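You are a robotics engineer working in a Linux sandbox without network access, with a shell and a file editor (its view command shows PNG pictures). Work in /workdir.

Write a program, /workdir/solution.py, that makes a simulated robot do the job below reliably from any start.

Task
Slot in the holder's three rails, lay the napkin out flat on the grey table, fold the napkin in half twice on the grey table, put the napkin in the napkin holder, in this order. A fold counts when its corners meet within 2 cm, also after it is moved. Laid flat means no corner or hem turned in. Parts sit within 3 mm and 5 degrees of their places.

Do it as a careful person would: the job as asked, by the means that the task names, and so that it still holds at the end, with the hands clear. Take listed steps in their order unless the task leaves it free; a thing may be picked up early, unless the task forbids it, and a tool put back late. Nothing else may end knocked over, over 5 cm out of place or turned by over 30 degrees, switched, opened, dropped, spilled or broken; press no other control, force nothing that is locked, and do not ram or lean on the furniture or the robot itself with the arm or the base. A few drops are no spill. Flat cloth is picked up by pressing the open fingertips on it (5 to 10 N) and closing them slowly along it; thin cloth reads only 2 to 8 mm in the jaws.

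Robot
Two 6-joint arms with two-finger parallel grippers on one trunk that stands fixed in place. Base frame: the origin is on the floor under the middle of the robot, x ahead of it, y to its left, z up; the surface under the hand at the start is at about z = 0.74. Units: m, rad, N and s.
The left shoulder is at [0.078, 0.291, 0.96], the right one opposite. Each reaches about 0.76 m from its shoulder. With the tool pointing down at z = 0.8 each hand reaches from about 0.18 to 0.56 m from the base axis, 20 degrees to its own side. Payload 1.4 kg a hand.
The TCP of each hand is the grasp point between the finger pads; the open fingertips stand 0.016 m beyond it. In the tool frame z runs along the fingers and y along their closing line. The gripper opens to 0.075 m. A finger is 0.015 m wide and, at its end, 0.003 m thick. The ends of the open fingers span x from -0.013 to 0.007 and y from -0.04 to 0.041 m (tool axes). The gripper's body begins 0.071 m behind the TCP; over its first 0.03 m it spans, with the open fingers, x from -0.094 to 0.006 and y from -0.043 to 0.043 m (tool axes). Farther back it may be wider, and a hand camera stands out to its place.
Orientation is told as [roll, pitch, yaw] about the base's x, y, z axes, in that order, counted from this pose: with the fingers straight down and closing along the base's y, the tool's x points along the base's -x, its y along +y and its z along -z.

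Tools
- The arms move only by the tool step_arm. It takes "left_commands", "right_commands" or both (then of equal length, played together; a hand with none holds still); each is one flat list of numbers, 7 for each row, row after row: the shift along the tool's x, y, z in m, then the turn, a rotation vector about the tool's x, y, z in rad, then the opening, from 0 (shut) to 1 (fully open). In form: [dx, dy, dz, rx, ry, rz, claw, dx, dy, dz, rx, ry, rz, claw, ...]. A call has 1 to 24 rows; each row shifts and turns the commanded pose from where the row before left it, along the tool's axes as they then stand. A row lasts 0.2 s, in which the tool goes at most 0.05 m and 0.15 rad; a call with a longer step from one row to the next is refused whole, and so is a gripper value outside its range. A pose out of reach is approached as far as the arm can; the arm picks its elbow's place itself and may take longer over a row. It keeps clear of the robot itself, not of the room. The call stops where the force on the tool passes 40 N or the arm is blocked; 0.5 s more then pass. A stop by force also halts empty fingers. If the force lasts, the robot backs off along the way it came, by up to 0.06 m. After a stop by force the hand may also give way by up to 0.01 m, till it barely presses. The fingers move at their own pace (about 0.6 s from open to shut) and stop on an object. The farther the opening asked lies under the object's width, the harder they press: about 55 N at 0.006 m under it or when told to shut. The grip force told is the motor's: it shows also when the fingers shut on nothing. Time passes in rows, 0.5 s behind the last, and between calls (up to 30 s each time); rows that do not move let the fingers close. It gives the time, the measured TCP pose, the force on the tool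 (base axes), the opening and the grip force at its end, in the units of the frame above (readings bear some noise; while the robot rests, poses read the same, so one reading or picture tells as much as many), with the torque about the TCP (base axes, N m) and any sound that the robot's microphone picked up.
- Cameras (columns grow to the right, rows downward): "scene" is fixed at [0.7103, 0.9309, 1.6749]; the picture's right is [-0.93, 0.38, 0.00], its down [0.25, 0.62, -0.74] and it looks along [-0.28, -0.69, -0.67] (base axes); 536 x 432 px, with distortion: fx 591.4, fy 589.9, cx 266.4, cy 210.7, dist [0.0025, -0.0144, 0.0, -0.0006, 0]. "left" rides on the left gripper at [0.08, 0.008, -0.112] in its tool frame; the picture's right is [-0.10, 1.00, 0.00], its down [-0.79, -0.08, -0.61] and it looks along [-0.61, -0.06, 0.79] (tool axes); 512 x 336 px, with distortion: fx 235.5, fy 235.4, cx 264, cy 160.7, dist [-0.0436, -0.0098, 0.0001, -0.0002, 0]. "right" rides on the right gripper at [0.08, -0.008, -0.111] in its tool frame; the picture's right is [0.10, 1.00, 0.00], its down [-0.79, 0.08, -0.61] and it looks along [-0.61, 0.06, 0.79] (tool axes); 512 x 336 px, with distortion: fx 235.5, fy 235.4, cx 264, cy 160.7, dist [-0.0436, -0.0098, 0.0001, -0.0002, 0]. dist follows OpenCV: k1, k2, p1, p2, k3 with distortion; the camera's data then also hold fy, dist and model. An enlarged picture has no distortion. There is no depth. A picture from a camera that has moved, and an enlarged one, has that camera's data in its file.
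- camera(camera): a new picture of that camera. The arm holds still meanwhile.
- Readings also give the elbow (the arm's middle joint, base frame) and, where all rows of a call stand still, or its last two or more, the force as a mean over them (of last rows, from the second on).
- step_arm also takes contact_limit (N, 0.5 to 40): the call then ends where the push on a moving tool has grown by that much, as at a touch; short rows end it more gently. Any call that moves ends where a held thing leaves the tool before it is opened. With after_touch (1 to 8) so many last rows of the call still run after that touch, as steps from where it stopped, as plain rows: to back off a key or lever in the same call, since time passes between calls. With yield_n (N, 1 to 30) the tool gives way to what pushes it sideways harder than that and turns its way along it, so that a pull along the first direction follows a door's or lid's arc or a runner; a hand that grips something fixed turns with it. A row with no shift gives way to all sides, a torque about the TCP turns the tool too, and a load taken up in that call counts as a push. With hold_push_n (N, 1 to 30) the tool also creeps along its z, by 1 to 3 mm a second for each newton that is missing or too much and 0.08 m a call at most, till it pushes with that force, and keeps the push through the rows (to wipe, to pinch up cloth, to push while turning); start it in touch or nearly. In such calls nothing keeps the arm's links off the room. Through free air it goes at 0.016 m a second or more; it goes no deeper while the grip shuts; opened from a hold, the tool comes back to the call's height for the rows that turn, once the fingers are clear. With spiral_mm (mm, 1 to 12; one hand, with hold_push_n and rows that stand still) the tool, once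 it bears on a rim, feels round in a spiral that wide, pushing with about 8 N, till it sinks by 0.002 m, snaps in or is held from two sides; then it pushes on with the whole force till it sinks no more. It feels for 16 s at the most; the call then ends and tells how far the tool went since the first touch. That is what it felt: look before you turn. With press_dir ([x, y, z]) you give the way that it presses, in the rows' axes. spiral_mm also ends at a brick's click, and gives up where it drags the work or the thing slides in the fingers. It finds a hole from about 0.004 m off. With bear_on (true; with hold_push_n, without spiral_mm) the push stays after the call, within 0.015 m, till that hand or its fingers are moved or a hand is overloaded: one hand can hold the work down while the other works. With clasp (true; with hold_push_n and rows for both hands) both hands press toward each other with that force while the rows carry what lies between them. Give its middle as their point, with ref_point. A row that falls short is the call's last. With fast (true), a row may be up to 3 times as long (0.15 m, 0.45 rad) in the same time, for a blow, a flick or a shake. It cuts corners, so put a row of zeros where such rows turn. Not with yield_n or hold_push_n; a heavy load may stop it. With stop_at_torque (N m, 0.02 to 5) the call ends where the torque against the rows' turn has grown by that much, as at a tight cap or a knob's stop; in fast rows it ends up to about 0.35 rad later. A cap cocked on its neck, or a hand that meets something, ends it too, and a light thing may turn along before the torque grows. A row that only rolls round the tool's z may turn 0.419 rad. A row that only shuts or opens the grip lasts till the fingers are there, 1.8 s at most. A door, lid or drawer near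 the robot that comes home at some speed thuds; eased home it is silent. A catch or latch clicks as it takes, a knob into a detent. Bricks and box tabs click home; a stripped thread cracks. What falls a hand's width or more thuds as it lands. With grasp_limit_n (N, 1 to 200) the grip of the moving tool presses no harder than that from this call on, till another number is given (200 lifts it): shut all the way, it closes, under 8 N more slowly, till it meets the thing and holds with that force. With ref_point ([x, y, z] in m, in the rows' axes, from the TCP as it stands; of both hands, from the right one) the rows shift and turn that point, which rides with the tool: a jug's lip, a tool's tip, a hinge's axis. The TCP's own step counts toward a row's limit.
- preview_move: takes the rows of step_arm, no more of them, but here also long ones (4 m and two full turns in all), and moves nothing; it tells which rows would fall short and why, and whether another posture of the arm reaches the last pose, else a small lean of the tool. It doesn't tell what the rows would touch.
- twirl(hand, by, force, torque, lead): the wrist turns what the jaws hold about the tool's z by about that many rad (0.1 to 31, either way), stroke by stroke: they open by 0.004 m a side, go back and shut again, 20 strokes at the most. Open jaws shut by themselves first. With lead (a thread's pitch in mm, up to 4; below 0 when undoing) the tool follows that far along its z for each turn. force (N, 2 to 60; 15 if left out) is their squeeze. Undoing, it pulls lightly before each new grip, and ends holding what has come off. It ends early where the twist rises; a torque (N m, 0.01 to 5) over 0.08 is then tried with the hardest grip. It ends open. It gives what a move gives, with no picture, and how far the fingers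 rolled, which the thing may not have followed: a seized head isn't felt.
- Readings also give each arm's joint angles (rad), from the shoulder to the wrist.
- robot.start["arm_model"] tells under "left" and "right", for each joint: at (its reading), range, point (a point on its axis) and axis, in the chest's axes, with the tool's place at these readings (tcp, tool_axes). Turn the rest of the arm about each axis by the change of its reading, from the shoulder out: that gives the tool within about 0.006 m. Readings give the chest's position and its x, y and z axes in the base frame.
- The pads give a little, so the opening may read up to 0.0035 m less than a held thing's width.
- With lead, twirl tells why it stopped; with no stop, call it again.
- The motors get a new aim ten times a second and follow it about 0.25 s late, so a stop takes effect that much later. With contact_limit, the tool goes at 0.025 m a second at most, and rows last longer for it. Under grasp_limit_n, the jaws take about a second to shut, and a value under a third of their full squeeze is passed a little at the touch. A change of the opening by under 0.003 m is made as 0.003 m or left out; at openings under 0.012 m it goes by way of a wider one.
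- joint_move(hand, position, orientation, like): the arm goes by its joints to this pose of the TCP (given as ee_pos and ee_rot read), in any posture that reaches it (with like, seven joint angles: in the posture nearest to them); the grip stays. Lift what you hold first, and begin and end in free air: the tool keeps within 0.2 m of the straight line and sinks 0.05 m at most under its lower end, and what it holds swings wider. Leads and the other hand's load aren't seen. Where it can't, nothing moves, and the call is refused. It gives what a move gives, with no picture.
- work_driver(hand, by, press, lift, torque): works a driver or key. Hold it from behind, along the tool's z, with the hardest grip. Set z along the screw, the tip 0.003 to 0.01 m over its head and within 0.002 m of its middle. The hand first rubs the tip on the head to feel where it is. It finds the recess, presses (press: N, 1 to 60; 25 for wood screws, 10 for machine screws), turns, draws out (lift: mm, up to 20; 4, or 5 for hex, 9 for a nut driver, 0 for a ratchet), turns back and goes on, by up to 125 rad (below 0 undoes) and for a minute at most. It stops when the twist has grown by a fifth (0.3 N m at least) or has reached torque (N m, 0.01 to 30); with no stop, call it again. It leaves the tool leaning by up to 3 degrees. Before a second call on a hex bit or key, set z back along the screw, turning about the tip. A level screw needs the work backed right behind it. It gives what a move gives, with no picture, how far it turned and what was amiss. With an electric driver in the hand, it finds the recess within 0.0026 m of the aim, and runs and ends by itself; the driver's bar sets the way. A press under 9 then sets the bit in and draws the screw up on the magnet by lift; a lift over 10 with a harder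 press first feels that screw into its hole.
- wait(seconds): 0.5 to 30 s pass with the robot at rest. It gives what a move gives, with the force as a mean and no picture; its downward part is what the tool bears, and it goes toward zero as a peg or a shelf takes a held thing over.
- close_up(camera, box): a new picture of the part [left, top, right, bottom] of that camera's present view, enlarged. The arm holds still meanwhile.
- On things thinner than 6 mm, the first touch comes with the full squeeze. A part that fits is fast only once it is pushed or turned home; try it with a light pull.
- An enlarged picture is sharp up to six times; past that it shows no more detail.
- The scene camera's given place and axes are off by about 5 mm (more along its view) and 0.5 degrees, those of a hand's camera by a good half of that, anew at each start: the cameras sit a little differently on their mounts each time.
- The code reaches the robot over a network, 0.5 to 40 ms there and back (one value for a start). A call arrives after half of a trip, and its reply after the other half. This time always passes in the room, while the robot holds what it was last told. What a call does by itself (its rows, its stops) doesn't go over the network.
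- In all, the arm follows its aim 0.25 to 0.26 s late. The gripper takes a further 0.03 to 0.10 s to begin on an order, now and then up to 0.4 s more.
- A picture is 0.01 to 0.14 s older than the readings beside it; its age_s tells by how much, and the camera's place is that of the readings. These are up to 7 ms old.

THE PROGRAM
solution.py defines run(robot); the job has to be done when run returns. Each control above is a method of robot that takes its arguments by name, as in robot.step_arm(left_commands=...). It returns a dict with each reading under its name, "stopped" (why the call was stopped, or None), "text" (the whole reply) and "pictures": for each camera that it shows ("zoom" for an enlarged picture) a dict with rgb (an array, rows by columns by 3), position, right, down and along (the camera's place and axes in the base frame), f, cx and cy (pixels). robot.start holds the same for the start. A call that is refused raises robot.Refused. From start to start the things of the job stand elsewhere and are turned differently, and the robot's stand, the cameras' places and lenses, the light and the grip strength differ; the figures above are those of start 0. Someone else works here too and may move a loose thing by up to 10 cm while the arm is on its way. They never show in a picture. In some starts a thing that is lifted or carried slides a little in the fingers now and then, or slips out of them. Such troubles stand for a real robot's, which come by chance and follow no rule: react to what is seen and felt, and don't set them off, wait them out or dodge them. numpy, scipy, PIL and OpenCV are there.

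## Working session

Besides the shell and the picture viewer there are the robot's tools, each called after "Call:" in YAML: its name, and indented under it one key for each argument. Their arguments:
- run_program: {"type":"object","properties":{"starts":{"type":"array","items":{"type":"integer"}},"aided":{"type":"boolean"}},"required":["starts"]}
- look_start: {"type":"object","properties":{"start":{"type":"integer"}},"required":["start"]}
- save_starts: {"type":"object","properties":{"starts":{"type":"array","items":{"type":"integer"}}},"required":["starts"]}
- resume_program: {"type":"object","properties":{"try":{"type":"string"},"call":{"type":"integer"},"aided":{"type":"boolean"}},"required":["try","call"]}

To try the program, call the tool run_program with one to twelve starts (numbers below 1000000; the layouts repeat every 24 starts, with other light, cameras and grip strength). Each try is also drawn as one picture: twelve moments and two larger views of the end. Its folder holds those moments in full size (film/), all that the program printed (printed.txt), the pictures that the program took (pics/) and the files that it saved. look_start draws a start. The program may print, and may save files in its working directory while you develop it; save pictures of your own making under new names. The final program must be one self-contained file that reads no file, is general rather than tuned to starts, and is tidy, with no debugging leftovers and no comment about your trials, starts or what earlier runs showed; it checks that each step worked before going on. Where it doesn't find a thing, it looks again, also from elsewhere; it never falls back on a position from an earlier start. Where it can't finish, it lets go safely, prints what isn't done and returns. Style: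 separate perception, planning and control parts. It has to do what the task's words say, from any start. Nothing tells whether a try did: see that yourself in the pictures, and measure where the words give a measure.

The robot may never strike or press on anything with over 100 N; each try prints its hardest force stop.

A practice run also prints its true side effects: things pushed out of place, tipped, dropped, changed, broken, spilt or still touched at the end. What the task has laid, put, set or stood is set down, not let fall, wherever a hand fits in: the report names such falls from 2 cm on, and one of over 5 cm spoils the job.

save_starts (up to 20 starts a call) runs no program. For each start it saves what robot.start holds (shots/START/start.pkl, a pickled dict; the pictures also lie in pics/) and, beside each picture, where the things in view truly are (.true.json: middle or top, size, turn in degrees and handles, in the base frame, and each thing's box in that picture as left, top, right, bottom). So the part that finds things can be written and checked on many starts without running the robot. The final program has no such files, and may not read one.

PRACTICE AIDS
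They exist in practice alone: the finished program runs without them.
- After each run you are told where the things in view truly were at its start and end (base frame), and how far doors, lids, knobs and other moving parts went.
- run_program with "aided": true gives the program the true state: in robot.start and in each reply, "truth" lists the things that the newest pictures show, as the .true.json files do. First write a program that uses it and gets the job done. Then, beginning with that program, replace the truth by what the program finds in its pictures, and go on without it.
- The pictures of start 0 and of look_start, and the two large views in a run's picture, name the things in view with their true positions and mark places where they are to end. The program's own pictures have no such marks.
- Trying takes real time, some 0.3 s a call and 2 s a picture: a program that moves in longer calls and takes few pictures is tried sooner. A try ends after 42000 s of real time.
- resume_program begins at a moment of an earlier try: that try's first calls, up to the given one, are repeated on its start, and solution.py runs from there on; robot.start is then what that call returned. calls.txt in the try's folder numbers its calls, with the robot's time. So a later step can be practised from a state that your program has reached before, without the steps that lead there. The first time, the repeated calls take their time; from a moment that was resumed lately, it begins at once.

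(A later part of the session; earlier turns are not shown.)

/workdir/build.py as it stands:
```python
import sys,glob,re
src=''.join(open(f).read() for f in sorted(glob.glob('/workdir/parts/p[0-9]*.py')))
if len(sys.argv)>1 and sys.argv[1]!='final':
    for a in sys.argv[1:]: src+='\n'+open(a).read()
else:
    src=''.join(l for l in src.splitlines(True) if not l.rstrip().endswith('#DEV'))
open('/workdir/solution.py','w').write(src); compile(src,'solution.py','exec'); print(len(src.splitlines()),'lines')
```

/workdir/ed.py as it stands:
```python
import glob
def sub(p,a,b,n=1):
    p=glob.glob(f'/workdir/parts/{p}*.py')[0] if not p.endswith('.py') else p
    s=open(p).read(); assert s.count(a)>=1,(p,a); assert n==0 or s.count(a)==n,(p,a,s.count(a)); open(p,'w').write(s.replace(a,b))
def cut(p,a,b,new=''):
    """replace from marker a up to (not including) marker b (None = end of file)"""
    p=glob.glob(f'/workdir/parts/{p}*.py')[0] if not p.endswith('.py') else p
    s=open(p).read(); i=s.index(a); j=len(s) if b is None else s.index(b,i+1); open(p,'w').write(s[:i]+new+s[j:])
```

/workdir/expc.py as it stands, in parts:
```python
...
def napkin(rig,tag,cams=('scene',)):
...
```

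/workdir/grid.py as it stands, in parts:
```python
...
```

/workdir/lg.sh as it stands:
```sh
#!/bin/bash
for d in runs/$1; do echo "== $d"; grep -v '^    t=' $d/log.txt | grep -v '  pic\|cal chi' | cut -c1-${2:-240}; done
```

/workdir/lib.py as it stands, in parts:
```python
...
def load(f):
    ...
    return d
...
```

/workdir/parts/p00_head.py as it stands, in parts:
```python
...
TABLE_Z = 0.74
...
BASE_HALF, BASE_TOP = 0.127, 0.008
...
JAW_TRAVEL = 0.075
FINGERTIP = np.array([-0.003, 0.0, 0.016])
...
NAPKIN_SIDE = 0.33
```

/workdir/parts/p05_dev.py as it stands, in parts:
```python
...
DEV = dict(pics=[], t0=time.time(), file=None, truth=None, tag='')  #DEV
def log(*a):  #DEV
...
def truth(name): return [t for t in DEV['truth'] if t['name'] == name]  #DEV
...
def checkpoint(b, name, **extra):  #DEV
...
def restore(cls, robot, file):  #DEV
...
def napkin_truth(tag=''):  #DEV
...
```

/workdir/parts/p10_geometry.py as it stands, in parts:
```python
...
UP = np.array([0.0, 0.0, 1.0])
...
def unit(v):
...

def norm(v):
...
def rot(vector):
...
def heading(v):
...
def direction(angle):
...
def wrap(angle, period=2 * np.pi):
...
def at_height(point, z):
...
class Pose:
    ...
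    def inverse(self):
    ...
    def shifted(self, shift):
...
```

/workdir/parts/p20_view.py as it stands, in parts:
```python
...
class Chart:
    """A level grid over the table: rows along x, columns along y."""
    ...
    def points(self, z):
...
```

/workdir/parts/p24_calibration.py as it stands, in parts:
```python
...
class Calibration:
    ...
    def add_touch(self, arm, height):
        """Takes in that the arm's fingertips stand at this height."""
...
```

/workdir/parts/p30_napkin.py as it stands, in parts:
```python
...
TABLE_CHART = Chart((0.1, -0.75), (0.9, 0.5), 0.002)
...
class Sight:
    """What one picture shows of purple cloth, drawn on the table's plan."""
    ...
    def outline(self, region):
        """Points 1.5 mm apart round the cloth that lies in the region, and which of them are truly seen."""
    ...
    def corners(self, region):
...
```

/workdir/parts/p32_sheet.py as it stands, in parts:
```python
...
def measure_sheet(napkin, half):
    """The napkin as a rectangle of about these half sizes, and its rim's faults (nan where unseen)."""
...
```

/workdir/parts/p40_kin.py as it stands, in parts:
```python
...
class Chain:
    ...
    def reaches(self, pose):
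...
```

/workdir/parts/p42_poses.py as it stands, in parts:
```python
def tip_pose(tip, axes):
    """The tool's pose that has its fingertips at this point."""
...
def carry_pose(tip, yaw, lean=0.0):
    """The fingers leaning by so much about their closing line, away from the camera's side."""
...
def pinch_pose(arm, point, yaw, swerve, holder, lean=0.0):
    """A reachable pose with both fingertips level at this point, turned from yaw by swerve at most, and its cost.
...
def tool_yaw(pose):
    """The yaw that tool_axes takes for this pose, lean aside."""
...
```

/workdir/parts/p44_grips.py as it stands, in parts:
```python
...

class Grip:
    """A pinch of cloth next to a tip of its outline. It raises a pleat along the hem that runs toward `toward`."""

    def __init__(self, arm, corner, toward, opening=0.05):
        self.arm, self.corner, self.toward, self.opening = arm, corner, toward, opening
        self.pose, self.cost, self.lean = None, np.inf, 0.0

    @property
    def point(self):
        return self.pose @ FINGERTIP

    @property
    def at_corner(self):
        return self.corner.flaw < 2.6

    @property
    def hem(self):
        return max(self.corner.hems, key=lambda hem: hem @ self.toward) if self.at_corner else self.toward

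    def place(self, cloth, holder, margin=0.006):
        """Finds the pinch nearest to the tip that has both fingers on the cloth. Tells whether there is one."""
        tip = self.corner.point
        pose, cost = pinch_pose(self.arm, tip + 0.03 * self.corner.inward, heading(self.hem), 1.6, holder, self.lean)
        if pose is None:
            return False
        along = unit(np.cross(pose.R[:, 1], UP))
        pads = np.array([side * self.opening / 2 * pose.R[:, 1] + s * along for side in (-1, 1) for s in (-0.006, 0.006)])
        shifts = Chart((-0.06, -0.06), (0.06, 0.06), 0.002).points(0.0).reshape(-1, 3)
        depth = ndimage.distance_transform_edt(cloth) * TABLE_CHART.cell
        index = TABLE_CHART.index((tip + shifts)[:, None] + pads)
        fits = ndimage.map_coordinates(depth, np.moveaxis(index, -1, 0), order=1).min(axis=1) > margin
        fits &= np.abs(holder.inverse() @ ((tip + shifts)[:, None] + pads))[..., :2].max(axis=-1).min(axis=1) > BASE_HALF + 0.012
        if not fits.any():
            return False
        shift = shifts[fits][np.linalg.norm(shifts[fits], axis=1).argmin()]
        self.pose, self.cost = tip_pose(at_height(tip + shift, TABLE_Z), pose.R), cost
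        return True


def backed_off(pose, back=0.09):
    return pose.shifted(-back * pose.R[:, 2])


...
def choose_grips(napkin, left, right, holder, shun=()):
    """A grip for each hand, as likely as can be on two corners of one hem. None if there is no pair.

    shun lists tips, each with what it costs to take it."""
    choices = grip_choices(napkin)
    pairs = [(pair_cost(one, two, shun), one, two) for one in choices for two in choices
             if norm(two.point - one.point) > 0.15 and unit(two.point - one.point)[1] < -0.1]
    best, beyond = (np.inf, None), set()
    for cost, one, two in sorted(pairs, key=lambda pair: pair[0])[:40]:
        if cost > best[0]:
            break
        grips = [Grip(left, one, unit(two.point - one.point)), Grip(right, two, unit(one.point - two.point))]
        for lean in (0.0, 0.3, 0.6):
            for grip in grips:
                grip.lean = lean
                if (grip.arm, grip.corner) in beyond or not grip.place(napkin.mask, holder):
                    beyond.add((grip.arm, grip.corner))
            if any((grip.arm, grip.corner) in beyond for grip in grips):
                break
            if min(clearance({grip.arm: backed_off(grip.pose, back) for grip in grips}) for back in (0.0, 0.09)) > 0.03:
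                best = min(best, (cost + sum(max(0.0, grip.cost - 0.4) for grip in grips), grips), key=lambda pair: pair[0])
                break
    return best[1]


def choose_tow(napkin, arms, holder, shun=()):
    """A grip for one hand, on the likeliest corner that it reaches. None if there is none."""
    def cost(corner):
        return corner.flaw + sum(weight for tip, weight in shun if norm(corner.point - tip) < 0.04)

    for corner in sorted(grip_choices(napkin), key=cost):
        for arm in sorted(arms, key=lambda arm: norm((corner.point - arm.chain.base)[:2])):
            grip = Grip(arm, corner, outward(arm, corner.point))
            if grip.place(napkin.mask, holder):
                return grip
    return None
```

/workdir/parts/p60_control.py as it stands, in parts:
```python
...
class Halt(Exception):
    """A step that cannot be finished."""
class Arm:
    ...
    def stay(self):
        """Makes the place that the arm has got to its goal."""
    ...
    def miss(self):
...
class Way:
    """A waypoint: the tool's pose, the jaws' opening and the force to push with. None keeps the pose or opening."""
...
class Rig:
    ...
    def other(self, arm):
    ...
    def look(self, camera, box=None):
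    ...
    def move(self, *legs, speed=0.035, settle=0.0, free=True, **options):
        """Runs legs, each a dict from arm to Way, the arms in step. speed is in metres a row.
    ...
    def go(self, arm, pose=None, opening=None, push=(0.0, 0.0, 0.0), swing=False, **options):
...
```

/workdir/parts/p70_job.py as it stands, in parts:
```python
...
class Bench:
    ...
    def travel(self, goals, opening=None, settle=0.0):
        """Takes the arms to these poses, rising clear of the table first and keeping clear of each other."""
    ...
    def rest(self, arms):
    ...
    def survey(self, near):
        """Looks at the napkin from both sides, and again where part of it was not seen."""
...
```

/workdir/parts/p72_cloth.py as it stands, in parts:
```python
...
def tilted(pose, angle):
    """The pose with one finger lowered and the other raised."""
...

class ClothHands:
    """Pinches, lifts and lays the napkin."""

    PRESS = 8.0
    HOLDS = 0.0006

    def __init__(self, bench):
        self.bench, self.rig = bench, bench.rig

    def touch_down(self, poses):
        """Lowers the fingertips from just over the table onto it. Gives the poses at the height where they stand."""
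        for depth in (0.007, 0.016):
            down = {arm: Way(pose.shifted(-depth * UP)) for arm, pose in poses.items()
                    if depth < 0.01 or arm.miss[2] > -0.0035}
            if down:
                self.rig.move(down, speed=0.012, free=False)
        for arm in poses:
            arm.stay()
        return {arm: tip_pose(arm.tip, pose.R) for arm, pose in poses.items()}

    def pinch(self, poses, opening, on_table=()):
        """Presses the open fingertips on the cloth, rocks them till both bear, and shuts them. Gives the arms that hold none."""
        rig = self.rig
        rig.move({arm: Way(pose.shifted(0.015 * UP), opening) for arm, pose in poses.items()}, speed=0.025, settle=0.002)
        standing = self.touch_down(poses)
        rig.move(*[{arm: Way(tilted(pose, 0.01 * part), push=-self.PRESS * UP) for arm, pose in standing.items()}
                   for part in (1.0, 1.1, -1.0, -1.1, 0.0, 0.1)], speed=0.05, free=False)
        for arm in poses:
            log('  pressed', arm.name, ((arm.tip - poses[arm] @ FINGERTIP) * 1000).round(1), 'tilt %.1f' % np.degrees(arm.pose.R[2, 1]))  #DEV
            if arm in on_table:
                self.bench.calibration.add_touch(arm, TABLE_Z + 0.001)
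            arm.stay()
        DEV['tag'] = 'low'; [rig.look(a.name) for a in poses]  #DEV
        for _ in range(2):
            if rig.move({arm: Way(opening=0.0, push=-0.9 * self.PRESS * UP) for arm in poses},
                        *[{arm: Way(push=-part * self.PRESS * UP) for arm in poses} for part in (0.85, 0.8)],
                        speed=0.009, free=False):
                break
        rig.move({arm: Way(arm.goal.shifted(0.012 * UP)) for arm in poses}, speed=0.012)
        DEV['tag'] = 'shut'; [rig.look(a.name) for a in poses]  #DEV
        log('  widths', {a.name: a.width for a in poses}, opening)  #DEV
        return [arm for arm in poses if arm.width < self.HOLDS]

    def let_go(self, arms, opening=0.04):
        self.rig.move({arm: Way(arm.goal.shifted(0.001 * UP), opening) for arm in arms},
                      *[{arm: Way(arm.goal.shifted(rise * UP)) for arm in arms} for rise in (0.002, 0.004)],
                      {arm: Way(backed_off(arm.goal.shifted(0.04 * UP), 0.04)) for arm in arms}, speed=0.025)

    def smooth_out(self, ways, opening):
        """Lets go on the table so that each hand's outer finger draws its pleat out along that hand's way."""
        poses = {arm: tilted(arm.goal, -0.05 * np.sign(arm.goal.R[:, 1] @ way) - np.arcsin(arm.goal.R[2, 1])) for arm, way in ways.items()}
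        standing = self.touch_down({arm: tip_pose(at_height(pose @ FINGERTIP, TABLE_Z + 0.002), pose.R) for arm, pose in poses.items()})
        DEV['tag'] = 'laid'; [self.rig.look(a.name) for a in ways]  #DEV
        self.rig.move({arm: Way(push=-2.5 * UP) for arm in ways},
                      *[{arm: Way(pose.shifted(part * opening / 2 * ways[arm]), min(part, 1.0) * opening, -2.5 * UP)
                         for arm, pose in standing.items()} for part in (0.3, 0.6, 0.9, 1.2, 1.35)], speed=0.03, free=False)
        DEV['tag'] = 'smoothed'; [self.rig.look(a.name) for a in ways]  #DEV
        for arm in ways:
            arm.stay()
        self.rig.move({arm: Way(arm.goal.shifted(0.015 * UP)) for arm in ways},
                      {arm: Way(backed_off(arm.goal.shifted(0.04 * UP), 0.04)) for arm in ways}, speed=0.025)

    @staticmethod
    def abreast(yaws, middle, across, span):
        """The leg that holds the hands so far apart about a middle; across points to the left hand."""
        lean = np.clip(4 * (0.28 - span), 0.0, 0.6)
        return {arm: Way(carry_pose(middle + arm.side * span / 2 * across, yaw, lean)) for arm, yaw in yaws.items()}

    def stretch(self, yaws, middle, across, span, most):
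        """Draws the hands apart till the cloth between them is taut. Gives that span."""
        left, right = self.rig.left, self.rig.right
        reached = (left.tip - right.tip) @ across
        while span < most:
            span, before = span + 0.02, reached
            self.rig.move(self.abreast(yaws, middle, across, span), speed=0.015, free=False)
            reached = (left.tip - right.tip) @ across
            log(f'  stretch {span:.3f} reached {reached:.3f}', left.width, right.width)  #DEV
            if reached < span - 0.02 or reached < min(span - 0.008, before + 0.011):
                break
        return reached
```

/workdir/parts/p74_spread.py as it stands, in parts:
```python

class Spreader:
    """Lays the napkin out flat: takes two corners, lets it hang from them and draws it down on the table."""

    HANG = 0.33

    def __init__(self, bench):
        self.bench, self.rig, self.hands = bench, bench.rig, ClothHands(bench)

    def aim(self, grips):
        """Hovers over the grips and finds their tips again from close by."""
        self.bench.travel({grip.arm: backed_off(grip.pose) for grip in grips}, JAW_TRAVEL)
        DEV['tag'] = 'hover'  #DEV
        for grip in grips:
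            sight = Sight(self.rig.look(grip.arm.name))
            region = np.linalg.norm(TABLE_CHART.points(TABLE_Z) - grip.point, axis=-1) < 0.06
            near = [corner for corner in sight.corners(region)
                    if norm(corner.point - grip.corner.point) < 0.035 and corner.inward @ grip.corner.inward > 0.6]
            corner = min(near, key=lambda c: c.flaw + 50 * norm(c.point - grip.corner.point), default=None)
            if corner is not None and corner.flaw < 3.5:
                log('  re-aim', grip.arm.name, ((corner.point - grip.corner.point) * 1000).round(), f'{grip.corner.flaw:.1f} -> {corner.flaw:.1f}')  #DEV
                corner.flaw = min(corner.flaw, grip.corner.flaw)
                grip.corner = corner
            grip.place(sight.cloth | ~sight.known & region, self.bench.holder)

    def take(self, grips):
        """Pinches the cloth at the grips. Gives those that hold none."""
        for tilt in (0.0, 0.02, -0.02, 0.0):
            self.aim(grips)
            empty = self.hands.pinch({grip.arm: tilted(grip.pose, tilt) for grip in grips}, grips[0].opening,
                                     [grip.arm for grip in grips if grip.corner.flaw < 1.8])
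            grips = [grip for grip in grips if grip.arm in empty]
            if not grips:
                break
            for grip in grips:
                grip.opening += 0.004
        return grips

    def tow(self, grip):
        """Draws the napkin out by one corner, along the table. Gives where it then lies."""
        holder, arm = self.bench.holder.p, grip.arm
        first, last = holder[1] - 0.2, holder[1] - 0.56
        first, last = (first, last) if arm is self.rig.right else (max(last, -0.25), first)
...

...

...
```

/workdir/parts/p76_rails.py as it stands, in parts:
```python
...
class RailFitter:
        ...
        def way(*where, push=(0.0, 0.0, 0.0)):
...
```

```bash
cd /workdir && awk '/NAPKIN round 2/{f=1} f' runs/021_start39/log.txt | grep -v '  pic' | head -24 | cut -c1-330; grep -h TEXT runs/021_start39/log.txt | sed 's/[0-9.-]\+/#/g' | sort | uniq -c | sort -rn | head -5 | cut -c1-300; grep -B3 -A1 'force' runs/021_start41/log.txt | cut -c1-250 | head -12
```

```text
NAPKIN round 2 area 0.0658 open 0.63 top 0.775 [[587, -69, 752], [487, -229, 749], [275, -312, 744], [257, -40, 741]] sides [331. 189. 228. 273.]
SHEET [ 0.4241 -0.1571  0.74  ] 0.0 [0.3062 0.2498] unseen 1 worst [23.7574 18.8885 15.383  14.5995]
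corners [((597, -69), 1.5), ((561, -263), 1.7), ((261, -46), 1.9)]
CHECKPOINT r2 call 94
GRIPS [([0.261, -0.046], 1.9, 0.0, 0.0), ([0.561, -0.263], 1.7, 1.04, 0.0)]
    t=127.3 real=540 l n=24 tip=[315.1 -48.1 846.8] miss=[-18.5  -6.4 -16.8] rot=[ 1.1 -0.5  1.7] lag=[  9.   4.  30. -29.  16.  15.] F=[2.1, -0.5, 2.8] w=0.0737 gf=0.0 
    t=127.3 real=540 r n=24 tip=[ 504.5 -240.1  854.6] miss=[ 28.5  -2.5 -24.6] rot=[ -1.    0.5 -28.7] lag=[  8.  22. -11. -14.  12.  17.] F=[-5.6, -0.5, 0.2] w=0.075 gf=0.2 
    t=128.9 real=542 l n=5 tip=[295.2 -53.5 827.3] miss=[ 1.3 -1.   2.7] rot=[-0.2 -0.6 -0. ] lag=[ 11.  13.  15. -19.  22.  19.] F=[1.2, 1.0, 2.3] w=0.0737 gf=0.1 
    t=128.9 real=542 r n=5 tip=[ 533.9 -242.4  832.8] miss=[-0.9 -0.2 -2.8] rot=[ 0.1  0.3 -0.5] lag=[  9.  22.  -5. -22.  13.  27.] F=[-6.6, -0.3, 0.2] w=0.075 gf=0.0 
  re-aim left [-7.  2.  0.] 1.9 -> 0.9
  re-aim right [ -1. -14.   0.] 1.7 -> 1.3
    TEXT the right forearm leant on something, up to 28 N
    TEXT stopped in row 21 (right hand): the arm was blocked (forearm on something outside); the commanded pose is now the measured one
    t=134.0 real=552 l n=21 tip=[287.8 -47.2 758.7] miss=[ 1.6 -3.1 -3.7] rot=[-0.6 -0.5 -0.5] lag=[ 12.  26.  17. -37.  17.  11.] F=[-2.2, 1.6, 0.0] w=0.0498 gf=0.1 stopped in row 21 (right hand): the arm was blocked (forearm on something outside); the commanded pose is now the measured one
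    t=134.0 real=552 r n=21 tip=[ 563.2 -286.2  820.6] miss=[-30.2  31.8 -65.6] rot=[4.9 8.3 1.2] lag=[ 36. 175.  22.  27. -57. -22.] F=[-3.2, 3.8, 1.7] w=0.0507 gf=0.0 stopped in row 21 (right hand): the arm was blocked (forearm on something outside); the commanded pose is now the measured one
SHORT [('right', (0.07999396105205003, 0.16370344921028132))]
    TEXT the right forearm leant on something, up to 38 N
    TEXT hardest press of base, trunk or arm so far: 38 N
    TEXT stopped in row 10 (right hand): the arm was blocked (forearm on something outside); the commanded pose is now the measured one
    t=137.2 real=562 l n=10 tip=[288.  -49.9 740.8] miss=[ 1.5 -0.4 -7.8] rot=[-0.2 -0.2  0.1] lag=[ -8.  35.  20. -41.  -3. -18.] F=[-0.1, 0.5, 1.4] w=0.0498 gf=0.1 stopped in row 10 (right hand): the arm was blocked (forearm on something outside); the commanded pose is now the measured one
    t=137.2 real=562 r n=10 tip=[ 568.9 -290.2  826.8] miss=[-35.9  35.7 -93.8] rot=[3.8 8.4 1.9] lag=[ 60. 219.  51. -74. -38.  -9.] F=[4.4, -4.7, -0.8] w=0.0507 gf=0.0 stopped in row 10 (right hand): the arm was blocked (forearm on something outside); the commanded pose is now the measured one
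    TEXT the right forearm leant on something, up to 33 N
    TEXT hardest press of base, trunk or arm so far: 38 N
    TEXT stopped in row 6 (right hand): the arm was blocked; the commanded pose is now the measured one
     66     TEXT hardest press of base, trunk or arm so far: # N
      6     TEXT the right forearm leant on something, up to # N
      2     TEXT stopped in row # (right hand): the arm was blocked (forearm on something outside); the commanded pose is now the measured one
      1     TEXT stopped in row # (right hand): the arm was blocked; the commanded pose is now the measured one
    t=195.6 real=797 l n=1 tip=[336.7  86.8 753.4] miss=[-0.2  1.   1.6] rot=[-0.1  0.1  0.3] lag=[  7. -27.  -9.  15.  13.  16.] F=[0.2, -0.1, -1.6] w=0.0489 gf=0.1 
    t=195.6 real=797 r n=1 tip=[ 332.  -206.1  751.8] miss=[ 1.2 -0.6  3.2] rot=[-0.1 -0.3  0. ] lag=[  8. -32. -12.  19.  -9.  12.] F=[0.8, -0.7, -3.9] w=0.0494 gf=0.0 
    t=196.3 real=799 r n=1 tip=[ 334.4 -205.6  755. ] miss=[-1.1 -1.1 -0. ] rot=[-0.3  0.3 -0. ] lag=[ -9. -30. -14.  27.  14. -15.] F=[-0.1, 1.3, -2.4] w=0.0494 gf=0.0 
    TEXT stopped in row 3 (right hand): the force on the tool passed its limit at 50 N (the readings are from after the stop); the commanded pose is now the measured one
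    t=197.5 real=802 l n=3 tip=[337.4  86.  741.6] miss=[-0.9  1.8 -8.6] rot=[0.1 0.4 0. ] lag=[  7.  42.  21. -37.  13.  12.] F=[1.6, -1.8, 3.0] w=0.0489 gf=0.0 stopped in row 3 (right hand): the force on the tool passed its limit at 50 N (the readi
    t=197.5 real=802 r n=3 tip=[ 333.4 -207.1  740.8] miss=[-0.2  0.3 -7.8] rot=[ 0.2 -0.2 -0.2] lag=[ -8.  43.  24. -52.  11. -11.] F=[-0.3, 0.9, 2.2] w=0.0494 gf=0.2 stopped in row 3 (right hand): the force on the tool passed its limit at 50 N (the
    t=198.6 real=809 l n=3 tip=[337.2  86.  740.5] miss=[ -0.8   1.8 -16.5] rot=[0.2 0.2 0.1] lag=[-12.  62.  24. -62. -15. -18.] F=[-1.5, -0.5, 14.8] w=0.0489 gf=0.1 
```

```bash
cd /workdir && python sheet.py 021_start39 3 1.0 tag=hang,survey2,hover 36-50 && python - <<'E'
from lib import *
d=load('runs/021_start39/rec/044.pkl'); print(d['tag'],d['cam'],{k:v for k,v in d['r'].items() if 'right' in k and 'picture' not in k})
print(d['truth'] and [(t['name'],t.get('centre',t.get('top')),t.get('size')) for t in d['truth']])
E
```

```text
5
low left {'right_ee_pos': [0.5602, -0.3103, 0.8187], 'right_ee_rot': [-1.441, 0.381, 2.93], 'right_wrist_force': [5.3, -4.7, 3.8], 'right_torque': [-0.44, 0.54, 0.16], 'right_gripper_width': 0.0502, 'right_gripper_force': 0.0, 'right_joint angles': [-0.368, 1.396, 0.0, 0.948, 1.527, 0.162, 2.021], 'right_elbow': [0.321, -0.401, 1.0058], "right joints allow a turn about the tool's z of": [0.0, -0.698], 'the right forearm leant on something, up to 8 N': ''}
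[('rhinestone rail', [0.294, 0.213, 0.752], [0.208, 0.012, 0.024]), ('rhinestone rail', [0.337, 0.145, 0.752], [0.208, 0.012, 0.024]), ('rhinestone rail', [0.392, 0.243, 0.752], [0.208, 0.012, 0.024]), ('napkin', [0.403, -0.181, 0.746], None), ('grey table', [0.595, -0.12, 0.74], [2.41, 0.69]), ('napkin holder', [0.54, 0.155, 0.748], [0.208, 0.208]), ('napkin holder', [0.54, 0.155, 0.766], [0.254, 0.254, 0.052]), ('red tape gun', [0.449, -0.626, 0.769], [0.307, 0.125, 0.058])]
```

```bash
cd /workdir && python - <<'E'
from ed import *
cut('p44','class Grip:','def backed_off','''class Grip:
    """A pinch of cloth next to a tip of its outline. It raises a pleat along the hem that runs toward `toward`.

    tab is how much more cloth is to stand out beyond the fingers."""

    def __init__(self, arm, corner, toward):
        self.arm, self.corner, self.toward = arm, corner, toward
        self.opening, self.tab = 0.05, 0.0
        self.pose, self.cost = None, np.inf

    @property
    def point(self):
        return self.pose @ FINGERTIP

    @property
    def at_corner(self):
        return self.corner.flaw < 2.6

    @property
    def hem(self):
        return max(self.corner.hems, key=lambda hem: hem @ self.toward) if self.at_corner else self.toward

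    def plan(self, cloth, holder, lean=0.0):
        """Finds how the hand can stand at the tip, and where. Tells whether it can."""
        self.pose, self.cost = pinch_pose(self.arm, self.corner.point + 0.03 * self.corner.inward, heading(self.hem), 1.6, holder, lean)
        return self.pose is not None and self.place(cloth, holder)

    def place(self, cloth, holder, margin=0.006):
        """Shifts the pinch to the place nearest to the tip that has both fingers on the cloth. Tells whether there is one."""
        tip, closing = self.corner.point, self.pose.R[:, 1]
        pads = np.array([side * (self.opening / 2 + self.tab) * closing + s * unit(np.cross(closing, UP))
                         for side in (-1, 1) for s in (-0.006, 0.006)])
        shifts = Chart((-0.07, -0.07), (0.07, 0.07), 0.002).points(0.0).reshape(-1, 3)
        depth = ndimage.distance_transform_edt(cloth) * TABLE_CHART.cell
        index = TABLE_CHART.index((tip + shifts)[:, None] + pads)
        fits = ndimage.map_coordinates(depth, np.moveaxis(index, -1, 0), order=1).min(axis=1) > margin
        fits &= np.abs(holder.inverse() @ ((tip + shifts)[:, None] + pads))[..., :2].max(axis=-1).min(axis=1) > BASE_HALF + 0.012
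        if not fits.any():
            return False
        point = at_height(tip + shifts[fits][np.linalg.norm(shifts[fits], axis=1).argmin()], TABLE_Z)
        pose = tip_pose(point, self.pose.R)
        if not self.arm.chain.reaches(pose):
            pose = pinch_pose(self.arm, point, tool_yaw(pose), 0.27, holder)[0]
        self.pose = self.pose if pose is None else pose
        return pose is not None


''')
sub('p44','''                grip.lean = lean
                if (grip.arm, grip.corner) in beyond or not grip.place(napkin.mask, holder):''','''                if (grip.arm, grip.corner) in beyond or not grip.plan(napkin.mask, holder, lean):''')
sub('p44','if grip.place(napkin.mask, holder):\n                return grip','if grip.plan(napkin.mask, holder):\n                return grip')
sub('p44','def choose_tow(','''def hold_near_hem(grips):
    """Whether the grips take both corners of one hem squarely, with the napkin behind that hem."""
    return len(grips) == 2 and all(
        grip.corner.flaw < 2.2 and abs(wrap(tool_yaw(grip.pose) - heading(grip.hem))) < 0.4
        and np.cross(grip.arm.side * grip.hem, grip.corner.inward)[2] > 0 for grip in grips)


def choose_tow(''')
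cut('p72','class ClothHands',None,'''class ClothHands:
    """Pinches, lifts and lays the napkin."""

    PRESS = 8.0
    HOLDS = 0.0006

    def __init__(self, bench):
        self.bench, self.rig = bench, bench.rig

    def holding(self):
        return [arm for arm in self.bench.arms if arm.opening == 0 and arm.width > self.HOLDS]

    def touch_down(self, poses):
        """Lowers the fingertips from just over the table onto it. Gives the poses at the height where they stand."""
        for depth in (0.006, 0.014):
            down = {arm: Way(pose.shifted(-depth * UP)) for arm, pose in poses.items()
                    if depth < 0.01 or arm.miss[2] > -0.003}
            if down and not self.rig.move(down, speed=0.006, free=False):
                break
        for arm in poses:
            arm.stay()
        return {arm: tip_pose(arm.tip, pose.R) for arm, pose in poses.items()}

    def pinch(self, poses, opening, on_table=()):
        """Presses the open fingertips on the cloth, rocks them till both bear, and shuts them. Gives the arms that hold none."""
        rig = self.rig
        if not rig.move({arm: Way(pose.shifted(0.015 * UP), opening) for arm, pose in poses.items()}, speed=0.025, settle=0.002):
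            self.withdraw(poses)
            return list(poses)
        standing = self.touch_down(poses)
        rig.move(*[{arm: Way(tilted(pose, 0.01 * part), push=-self.PRESS * UP) for arm, pose in standing.items()}
                   for part in (1.0, 1.1, -1.0, -1.1, 0.0, 0.1)], speed=0.05, free=False)
        for arm in poses:
            log('  pressed', arm.name, ((arm.tip - poses[arm] @ FINGERTIP) * 1000).round(1), 'tilt %.1f' % np.degrees(arm.pose.R[2, 1]))  #DEV
            if arm in on_table:
                self.bench.calibration.add_touch(arm, TABLE_Z + 0.001)
            arm.stay()
        peep(rig, 'low', poses)  #DEV
        for _ in range(2):
            if rig.move({arm: Way(opening=0.0, push=-0.9 * self.PRESS * UP) for arm in poses},
                        *[{arm: Way(push=-part * self.PRESS * UP) for arm in poses} for part in (0.85, 0.8)],
                        speed=0.009, free=False):
                break
        rig.move({arm: Way(arm.goal.shifted(0.012 * UP)) for arm in poses}, speed=0.012)
        peep(rig, 'shut', poses)  #DEV
        log('  widths', {a.name: a.width for a in poses}, opening)  #DEV
        return [arm for arm in poses if arm not in self.holding()]

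    def withdraw(self, arms):
        for arm in arms:
            arm.stay()
        self.rig.move({arm: Way(arm.goal.shifted(0.015 * UP)) for arm in arms},
                      {arm: Way(backed_off(arm.goal.shifted(0.04 * UP), 0.04)) for arm in arms}, speed=0.025)

    def let_go(self, arms, opening=0.04):
        self.rig.move({arm: Way(arm.goal.shifted(0.001 * UP), opening) for arm in arms},
                      *[{arm: Way(arm.goal.shifted(rise * UP)) for arm in arms} for rise in (0.002, 0.004)], speed=0.025)
        self.withdraw(arms)

    def draw_out(self, poses, ways, opening):
        """Sets the fingertips down at these leaning poses and opens them, while each leading finger draws the cloth along its way."""
        standing, legs = self.touch_down(poses), []
        peep(self.rig, 'laid', poses)  #DEV
        for part in np.linspace(0.0, 1.0, 7):
            width = min(2 * part, 1.0) * opening
            legs.append({arm: Way(pose.shifted(part * ways[arm] - width / 2 * pose.R[:, 1] * np.sign(pose.R[:, 1] @ ways[arm])),
                                  width if part else None, -4.0 * UP) for arm, pose in standing.items()})
        self.rig.move(*legs, speed=0.012, free=False)
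        peep(self.rig, 'smoothed', poses)  #DEV
        self.withdraw(poses)

    @staticmethod
    def abreast(yaws, middle, across, span, tilt=0.0):
        """The leg that holds the hands so far apart about a middle; across points to the left hand.

        tilt leans the fingers away from the robot."""
        lean = np.clip(4 * (0.28 - span), 0.0, 0.6)
        return {arm: Way(tip_pose(middle + arm.side * span / 2 * across, rot(-tilt * across) @ carry_pose(middle, yaw, lean).R))
                for arm, yaw in yaws.items()}

    def stretch(self, yaws, middle, across, span, most):
        """Draws the hands apart till the cloth between them is taut. Gives that span."""
        left, right = self.rig.left, self.rig.right
        reached = (left.tip - right.tip) @ across
        while span < most and len(self.holding()) == 2:
            span, before = span + 0.015, reached
            self.rig.move(self.abreast(yaws, middle, across, span), speed=0.015, free=False)
            reached = (left.tip - right.tip) @ across
            log(f'  stretch {span:.3f} reached {reached:.3f}', left.width, right.width)  #DEV
            if reached < span - 0.014 or reached < min(span - 0.006, before + 0.008):
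                return reached - 0.004
        return span
''')
cut('p74','class Spreader',None,'''class Spreader:
    """Lays the napkin out flat: takes two corners, lets it hang from them and draws it down on the table."""

    HANG, NEAR = 0.33, 0.27
    ACROSS = direction(np.pi / 2)

    def __init__(self, bench):
        self.bench, self.rig, self.hands = bench, bench.rig, ClothHands(bench)

    def place(self, x, height, width=NAPKIN_SIDE):
        """The middle of a hem that lies across the table, beside the holder."""
        return np.array([x, self.bench.holder.p[1] - BASE_HALF - 0.035 - max(width, NAPKIN_SIDE) / 2, TABLE_Z + height])

    def aim(self, grips):
        """Hovers over the grips and finds their tips again from close by. Tells whether the cloth is still there."""
        self.bench.travel({grip.arm: backed_off(grip.pose) for grip in grips}, JAW_TRAVEL)
        DEV['tag'] = 'hover'  #DEV
        for grip in grips:
            sight = Sight(self.rig.look(grip.arm.name))
            region = np.linalg.norm(TABLE_CHART.points(TABLE_Z) - grip.point, axis=-1) < 0.06
            near = [corner for corner in sight.corners(region)
                    if norm(corner.point - grip.corner.point) < 0.04 and corner.inward @ grip.corner.inward > 0.6]
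            corner = min(near, key=lambda c: c.flaw + 50 * norm(c.point - grip.corner.point), default=None)
            if corner is not None and corner.flaw < 3.5:
                log('  re-aim', grip.arm.name, ((corner.point - grip.corner.point) * 1000).round(), f'{grip.corner.flaw:.1f} -> {corner.flaw:.1f}')  #DEV
                corner.flaw = min(corner.flaw, grip.corner.flaw)
                grip.corner = corner
            if not grip.place(sight.cloth | ~sight.known & region, self.bench.holder):
                return False
        return True

    def take(self, grips):
        """Pinches the cloth at the grips. Gives those that hold it."""
        empty = grips
        for tilt in (0.0, 0.02, -0.02):
            if not empty or not self.aim(empty):
                break
            arms = self.hands.pinch({grip.arm: tilted(grip.pose, tilt) for grip in empty}, empty[0].opening,
                                    [grip.arm for grip in empty if grip.corner.flaw < 1.8])
            empty = [grip for grip in empty if grip.arm in arms]
        return [grip for grip in grips if grip not in empty]

    def tow(self, arm):
        """Lets the napkin hang from one hand and lays it down across the table. Gives where that hand lets go."""
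        first, last = self.place(0.42, self.HANG) + 0.1 * self.ACROSS, self.place(0.42, 0.015) - 0.2 * self.ACROSS
        if arm is self.rig.left:
            first[1], last[1] = max(last[1], -0.22), first[1] + 0.03
        yaw = np.clip(tool_yaw(arm.goal), *np.sort([-1.6 * arm.side, 0.6 * arm.side]))
        self.rig.go(arm, arm.goal.shifted(max(0.0, TABLE_Z + 0.1 - arm.tip[2]) * UP))
        self.bench.rest([self.rig.other(arm)])
        self.bench.travel({arm: carry_pose(first, yaw)})
        self.rig.go(arm, carry_pose(last, yaw), speed=0.03)
        self.hands.let_go([arm])
        return [last]

    def hang(self, grips, top):
        """Lifts both grips till the hem hangs across at top, and draws it taut. Gives the hands' yaws and span."""
        rig, hands = self.rig, self.hands
        begin = {grip.arm: tool_yaw(grip.pose) for grip in grips}
        yaws = {grip.arm: begin[grip.arm] + wrap(-grip.arm.side * np.pi / 2 - heading(grip.hem)) for grip in grips}
        line, middle = rig.left.tip - rig.right.tip, at_height((rig.left.tip + rig.right.tip) / 2, TABLE_Z + 0.12)
        span = min(norm(line) - 0.005, 0.33)
        rig.move({arm: Way(arm.goal.shifted(0.08 * UP)) for arm in yaws},
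                 *[hands.abreast({arm: begin[arm] + part * (yaws[arm] - begin[arm]) for arm in yaws}, middle + part * (top - middle),
                                 direction(heading(line) + part * wrap(np.pi / 2 - heading(line))), span + part * max(0.0, 0.18 - span))
                   for part in (0.25, 0.5, 0.75, 1.0)], speed=0.03)
        most = 0.283 if hold_near_hem(grips) else 0.4
        span = hands.stretch(yaws, top, self.ACROSS, max(span, 0.18), most)
        peep(rig, 'hang', []); napkin_truth(f'hang span {span:.3f} yaws {np.round(list(yaws.values()), 2)}')  #DEV
        return yaws, span

    def draw_down(self, yaws, span, stations):
        """Takes both hands through stations of x, height and tilt. Tells whether they still hold the napkin."""
        if len(self.hands.holding()) == 2:
            self.rig.move(*[self.hands.abreast(yaws, self.place(x, height, span + 0.025), self.ACROSS, span, tilt)
                            for x, height, tilt in stations], speed=0.025, free=False)
        return len(self.hands.holding()) == 2

    def lay_away(self, grips):
        """Lays the napkin with its free hem near the robot. Gives where the hands let go, or None if one lost it."""
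        yaws, span = self.hang(grips, self.place(self.NEAR, self.HANG))
        if not self.draw_down(yaws, span, np.linspace([self.NEAR, self.HANG, 0.0], [self.NEAR + 0.3, 0.015, 0.3], 6)[1:]):
            return None
        ends = [arm.tip for arm in yaws]
        self.hands.let_go(list(yaws))
        return ends

    def lay_toward(self, grips):
        """Lays the napkin with the held hem near the robot, and draws the pleat out. Gives [], or None if a hand lost it."""
        far, low, length = self.NEAR + 0.36, self.NEAR + 0.105, 0.11
        yaws, span = self.hang(grips, self.place(far, 0.3))
        if not self.draw_down(yaws, span, [*np.linspace([far, 0.27, 0.5], [low, 0.035, 0.25], 6), (low + 0.022, 0.012, 0.25)]):
            return None
        self.hands.draw_out({arm: tip_pose(at_height(arm.goal @ FINGERTIP, TABLE_Z + 0.002), arm.goal.R) for arm in yaws},
                            {arm: np.array([-length, 0.005 * arm.side, 0.0]) for arm in yaws}, 0.05)
        return []

    def try_once(self, napkin, shun, may_finish):
        """Takes the napkin up and lays it down again. Gives the tips to shun next, and whether it was meant to lie flat now."""
        rig, holder = self.rig, self.bench.holder
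        grips = choose_grips(napkin, rig.left, rig.right, holder, shun) or choose_tow(napkin, self.bench.arms, holder, shun)
        if not grips:
            raise Halt("the napkin lies out of reach")
        finish = may_finish and hold_near_hem(grips)
        log('GRIPS', [(g.corner.point[:2].round(3).tolist(), round(g.corner.flaw, 1), round(float(g.cost), 2)) for g in grips], 'finish' if finish else 'away')  #DEV
        DEV['peep'] = finish  #DEV
        for grip in grips:
            grip.tab = 0.014 * finish
        held = self.take(grips)
        ends = (self.lay_toward if finish else self.lay_away)(held) if len(held) == 2 else None
        if ends is not None:
            return [(end, 1.5) for end in ends], finish
        if self.hands.holding():
            log('TOW')  #DEV
            return [(end, 0.0) for end in self.tow(self.hands.holding()[0])], False
        log('TAKE failed')  #DEV
        return shun + [(grip.corner.point, 2.0) for grip in grips], False
''')
sub('p44','''on the likeliest corner that it reaches. None if there is none."""''','''on the likeliest corner that it reaches, in a list that is empty if there is none."""''')
sub('p44','''                return grip
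    return None''','''                return [grip]
    return []''')
open('parts/p05_dev.py','a').write('''def peep(rig, tag, arms):  #DEV
    if DEV.get('peep') or not arms: DEV['tag'] = tag; [rig.look(c) for c in [a.name for a in arms] or ['scene']]  #DEV
''')
E
cat > exp.py <<'E'
def truly_flat():
    t=truth('napkin')
    if not t: return False
    oc=np.array(t[0]['own_corners']); return t[0]['lies_open']>=.96 and np.linalg.norm(oc-np.roll(oc,1,0),axis=1).min()>.317
def spread_rounds(b,rounds,first=0):
    sp=Spreader(b); shun,finished=[],False
    for r in range(first,rounds+1):
        DEV['tag']=f'survey{r}'; n=b.survey(sp.place(.43,0)); napkin_truth(f'round {r}')
        if not n.found: return log('LOST')
        sheet,faults=measure_sheet(n,(.165,.165)); log('SHEET area %.4f'%n.area,sheet.half*2,np.sort(np.nan_to_num(faults))[::-1][:4]*1000)
        checkpoint(b,f'r{r}')
        if truly_flat(): log('DONE'); return True
        if r<rounds: shun,finished=sp.try_once(n,shun,not finished)
def run(robot):
    b,extra=restore(Bench,robot,'/workdir/runs/021_start31/ck_r0.pkl'); DEV['limit']=900; rig=b.rig
    try: spread_rounds(b,1)
    except KeyboardInterrupt: log('watchdog')
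E
python build.py exp.py
```

```text
2107 lines
```

Call:
resume_program:
  try: "021_start31"
  call: 28
  aided: true

```text
start 31: the program ran to its end; ended at 88 s after 41 calls; force stops 0; side effects: none; picture: runs/031_start31/film.png
truly, at the start (base frame, m): rhinestone rail middle [0.203, 0.166, 0.752], turned -91.0 degrees; rhinestone rail middle [0.236, 0.188, 0.752], turned -92.0 degrees; rhinestone rail middle [0.274, 0.16, 0.752], turned -93.0 degrees; napkin middle [0.356, -0.144, 0.757], its own corners [[0.411, -0.12, 0.741], [0.461, -0.184, 0.754], [0.333, -0.252, 0.746], [0.279, -0.039, 0.741]], 34% lying open; grey table top [0.495, -0.07, 0.74], turned -90.0 degrees; napkin holder top [0.44, 0.205, 0.748], turned -90.0 degrees; napkin holder middle [0.44, 0.205, 0.766], turned -90.0 degrees; little drawer middle [0.399, 0.415, 0.755], turned -90.0 degrees; little drawer middle [0.244, 0.455, 0.755], turned -90.0 degrees
truly, at the end (base frame, m): rhinestone rail middle [0.203, 0.166, 0.752], turned -91.0 degrees; rhinestone rail middle [0.236, 0.188, 0.752], turned -92.0 degrees; rhinestone rail middle [0.274, 0.16, 0.752], turned -93.0 degrees; napkin middle [0.423, -0.111, 0.742], its own corners [[0.582, 0.053, 0.748], [0.587, -0.271, 0.741], [0.32, -0.277, 0.741], [0.262, 0.033, 0.756]], 90% lying open; grey table top [0.495, -0.07, 0.74], turned -90.0 degrees; napkin holder top [0.44, 0.205, 0.748], turned -90.0 degrees; napkin holder middle [0.44, 0.205, 0.766], turned -90.0 degrees; red tape gun middle [0.349, -0.576, 0.769], turned 10.0 degrees; little drawer middle [0.399, 0.415, 0.755], turned -90.0 degrees; brown carton left wall middle [0.345, -0.765, 0.748], turned to 2.0 degrees (shut 90.0,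 open 0.0); brown carton left bottom flap middle [0.258, -0.765, 0.748], turned to 0.0 degrees (shut 90.0, open 0.0); brown carton left top flap middle [0.432, -0.765, 0.748], turned to 0.0 degrees (shut 90.0, open 0.0); brown carton middle [0.345, -0.79, 0.742], turned -90.0 degrees; brown carton front bottom flap middle [0.254, -0.79, 0.742], turned to 0.0 degrees (shut 90.0, open 0.0); brown carton front top flap middle [0.436, -0.79, 0.742], turned to 0.0 degrees (shut 90.0, open 0.0)
truly, parts that move: brown carton left bottom flap turns from 90 (shut) to 0 (open) degrees: 0 at the start, 0 to 0 on the way, 0 at the end; brown carton left wall turns from 90 (shut) to 0 (open) degrees: 2 at the start, 2 to 2 on the way, 2 at the end; brown carton left top flap turns from 90 (shut) to 0 (open) degrees: 0 at the start, 0 to 0 on the way, 0 at the end; brown carton front bottom flap turns from 90 (shut) to 0 (open) degrees: 0 at the start, 0 to 0 on the way, 0 at the end; brown carton front top flap turns from 90 (shut) to 0 (open) degrees: 0 at the start, 0 to 0 on the way, 0 at the end
```

```bash
cd /workdir && ./lg.sh '031*'; python sheet.py 031_start31 5 0.7 2-30
```

```text
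== runs/031_start31
NAPKIN round 0 open 0.34 top 0.8 [[411, -120, 741], [461, -184, 754], [333, -252, 746], [279, -39, 741]] sides [155.  82. 145. 220.]
SHEET area 0.0362 [0.2891 0.3141] [115.429  110.3729 103.0788 101.8364]
CHECKPOINT r0 call 31
GRIPS [([0.296, -0.041], 1.1, 0.0), ([0.295, -0.285], 1.5, 0.21)] finish
  re-aim left [-5. -6.  0.] 1.1 -> 1.1
  re-aim right [-2.  8.  0.] 1.5 -> 1.5
  pressed left [-1.7 -0.9  6.2] tilt -0.5
  pressed right [ 1.8 -2.8  8.3] tilt 0.7
  widths {'left': 0.0017, 'right': 0.0021} 0.05
  stretch 0.195 reached 0.193 0.0017 0.0021
  stretch 0.210 reached 0.208 0.0017 0.0021
  stretch 0.225 reached 0.225 0.0017 0.002
  stretch 0.240 reached 0.238 0.0017 0.002
  stretch 0.255 reached 0.251 0.0017 0.002
  stretch 0.270 reached 0.268 0.0017 0.002
  stretch 0.285 reached 0.281 0.0017 0.002
NAPKIN hang span 0.285 yaws [-1.59  1.43] open 0.13 top 1.053 [[635, 6, 776], [656, -273, 810], [638, -287, 1014], [619, 23, 1001]] sides [226. 282. 205. 311.]
NAPKIN round 1 open 0.9 top 0.757 [[582, 53, 748], [587, -271, 741], [320, -277, 741], [262, 33, 756]] sides [321. 324. 267. 316.]
SHEET area 0.1047 [0.3111 0.3226] [10.3294  5.3044  4.3294  3.7664]
CHECKPOINT r1 call 69
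14
```

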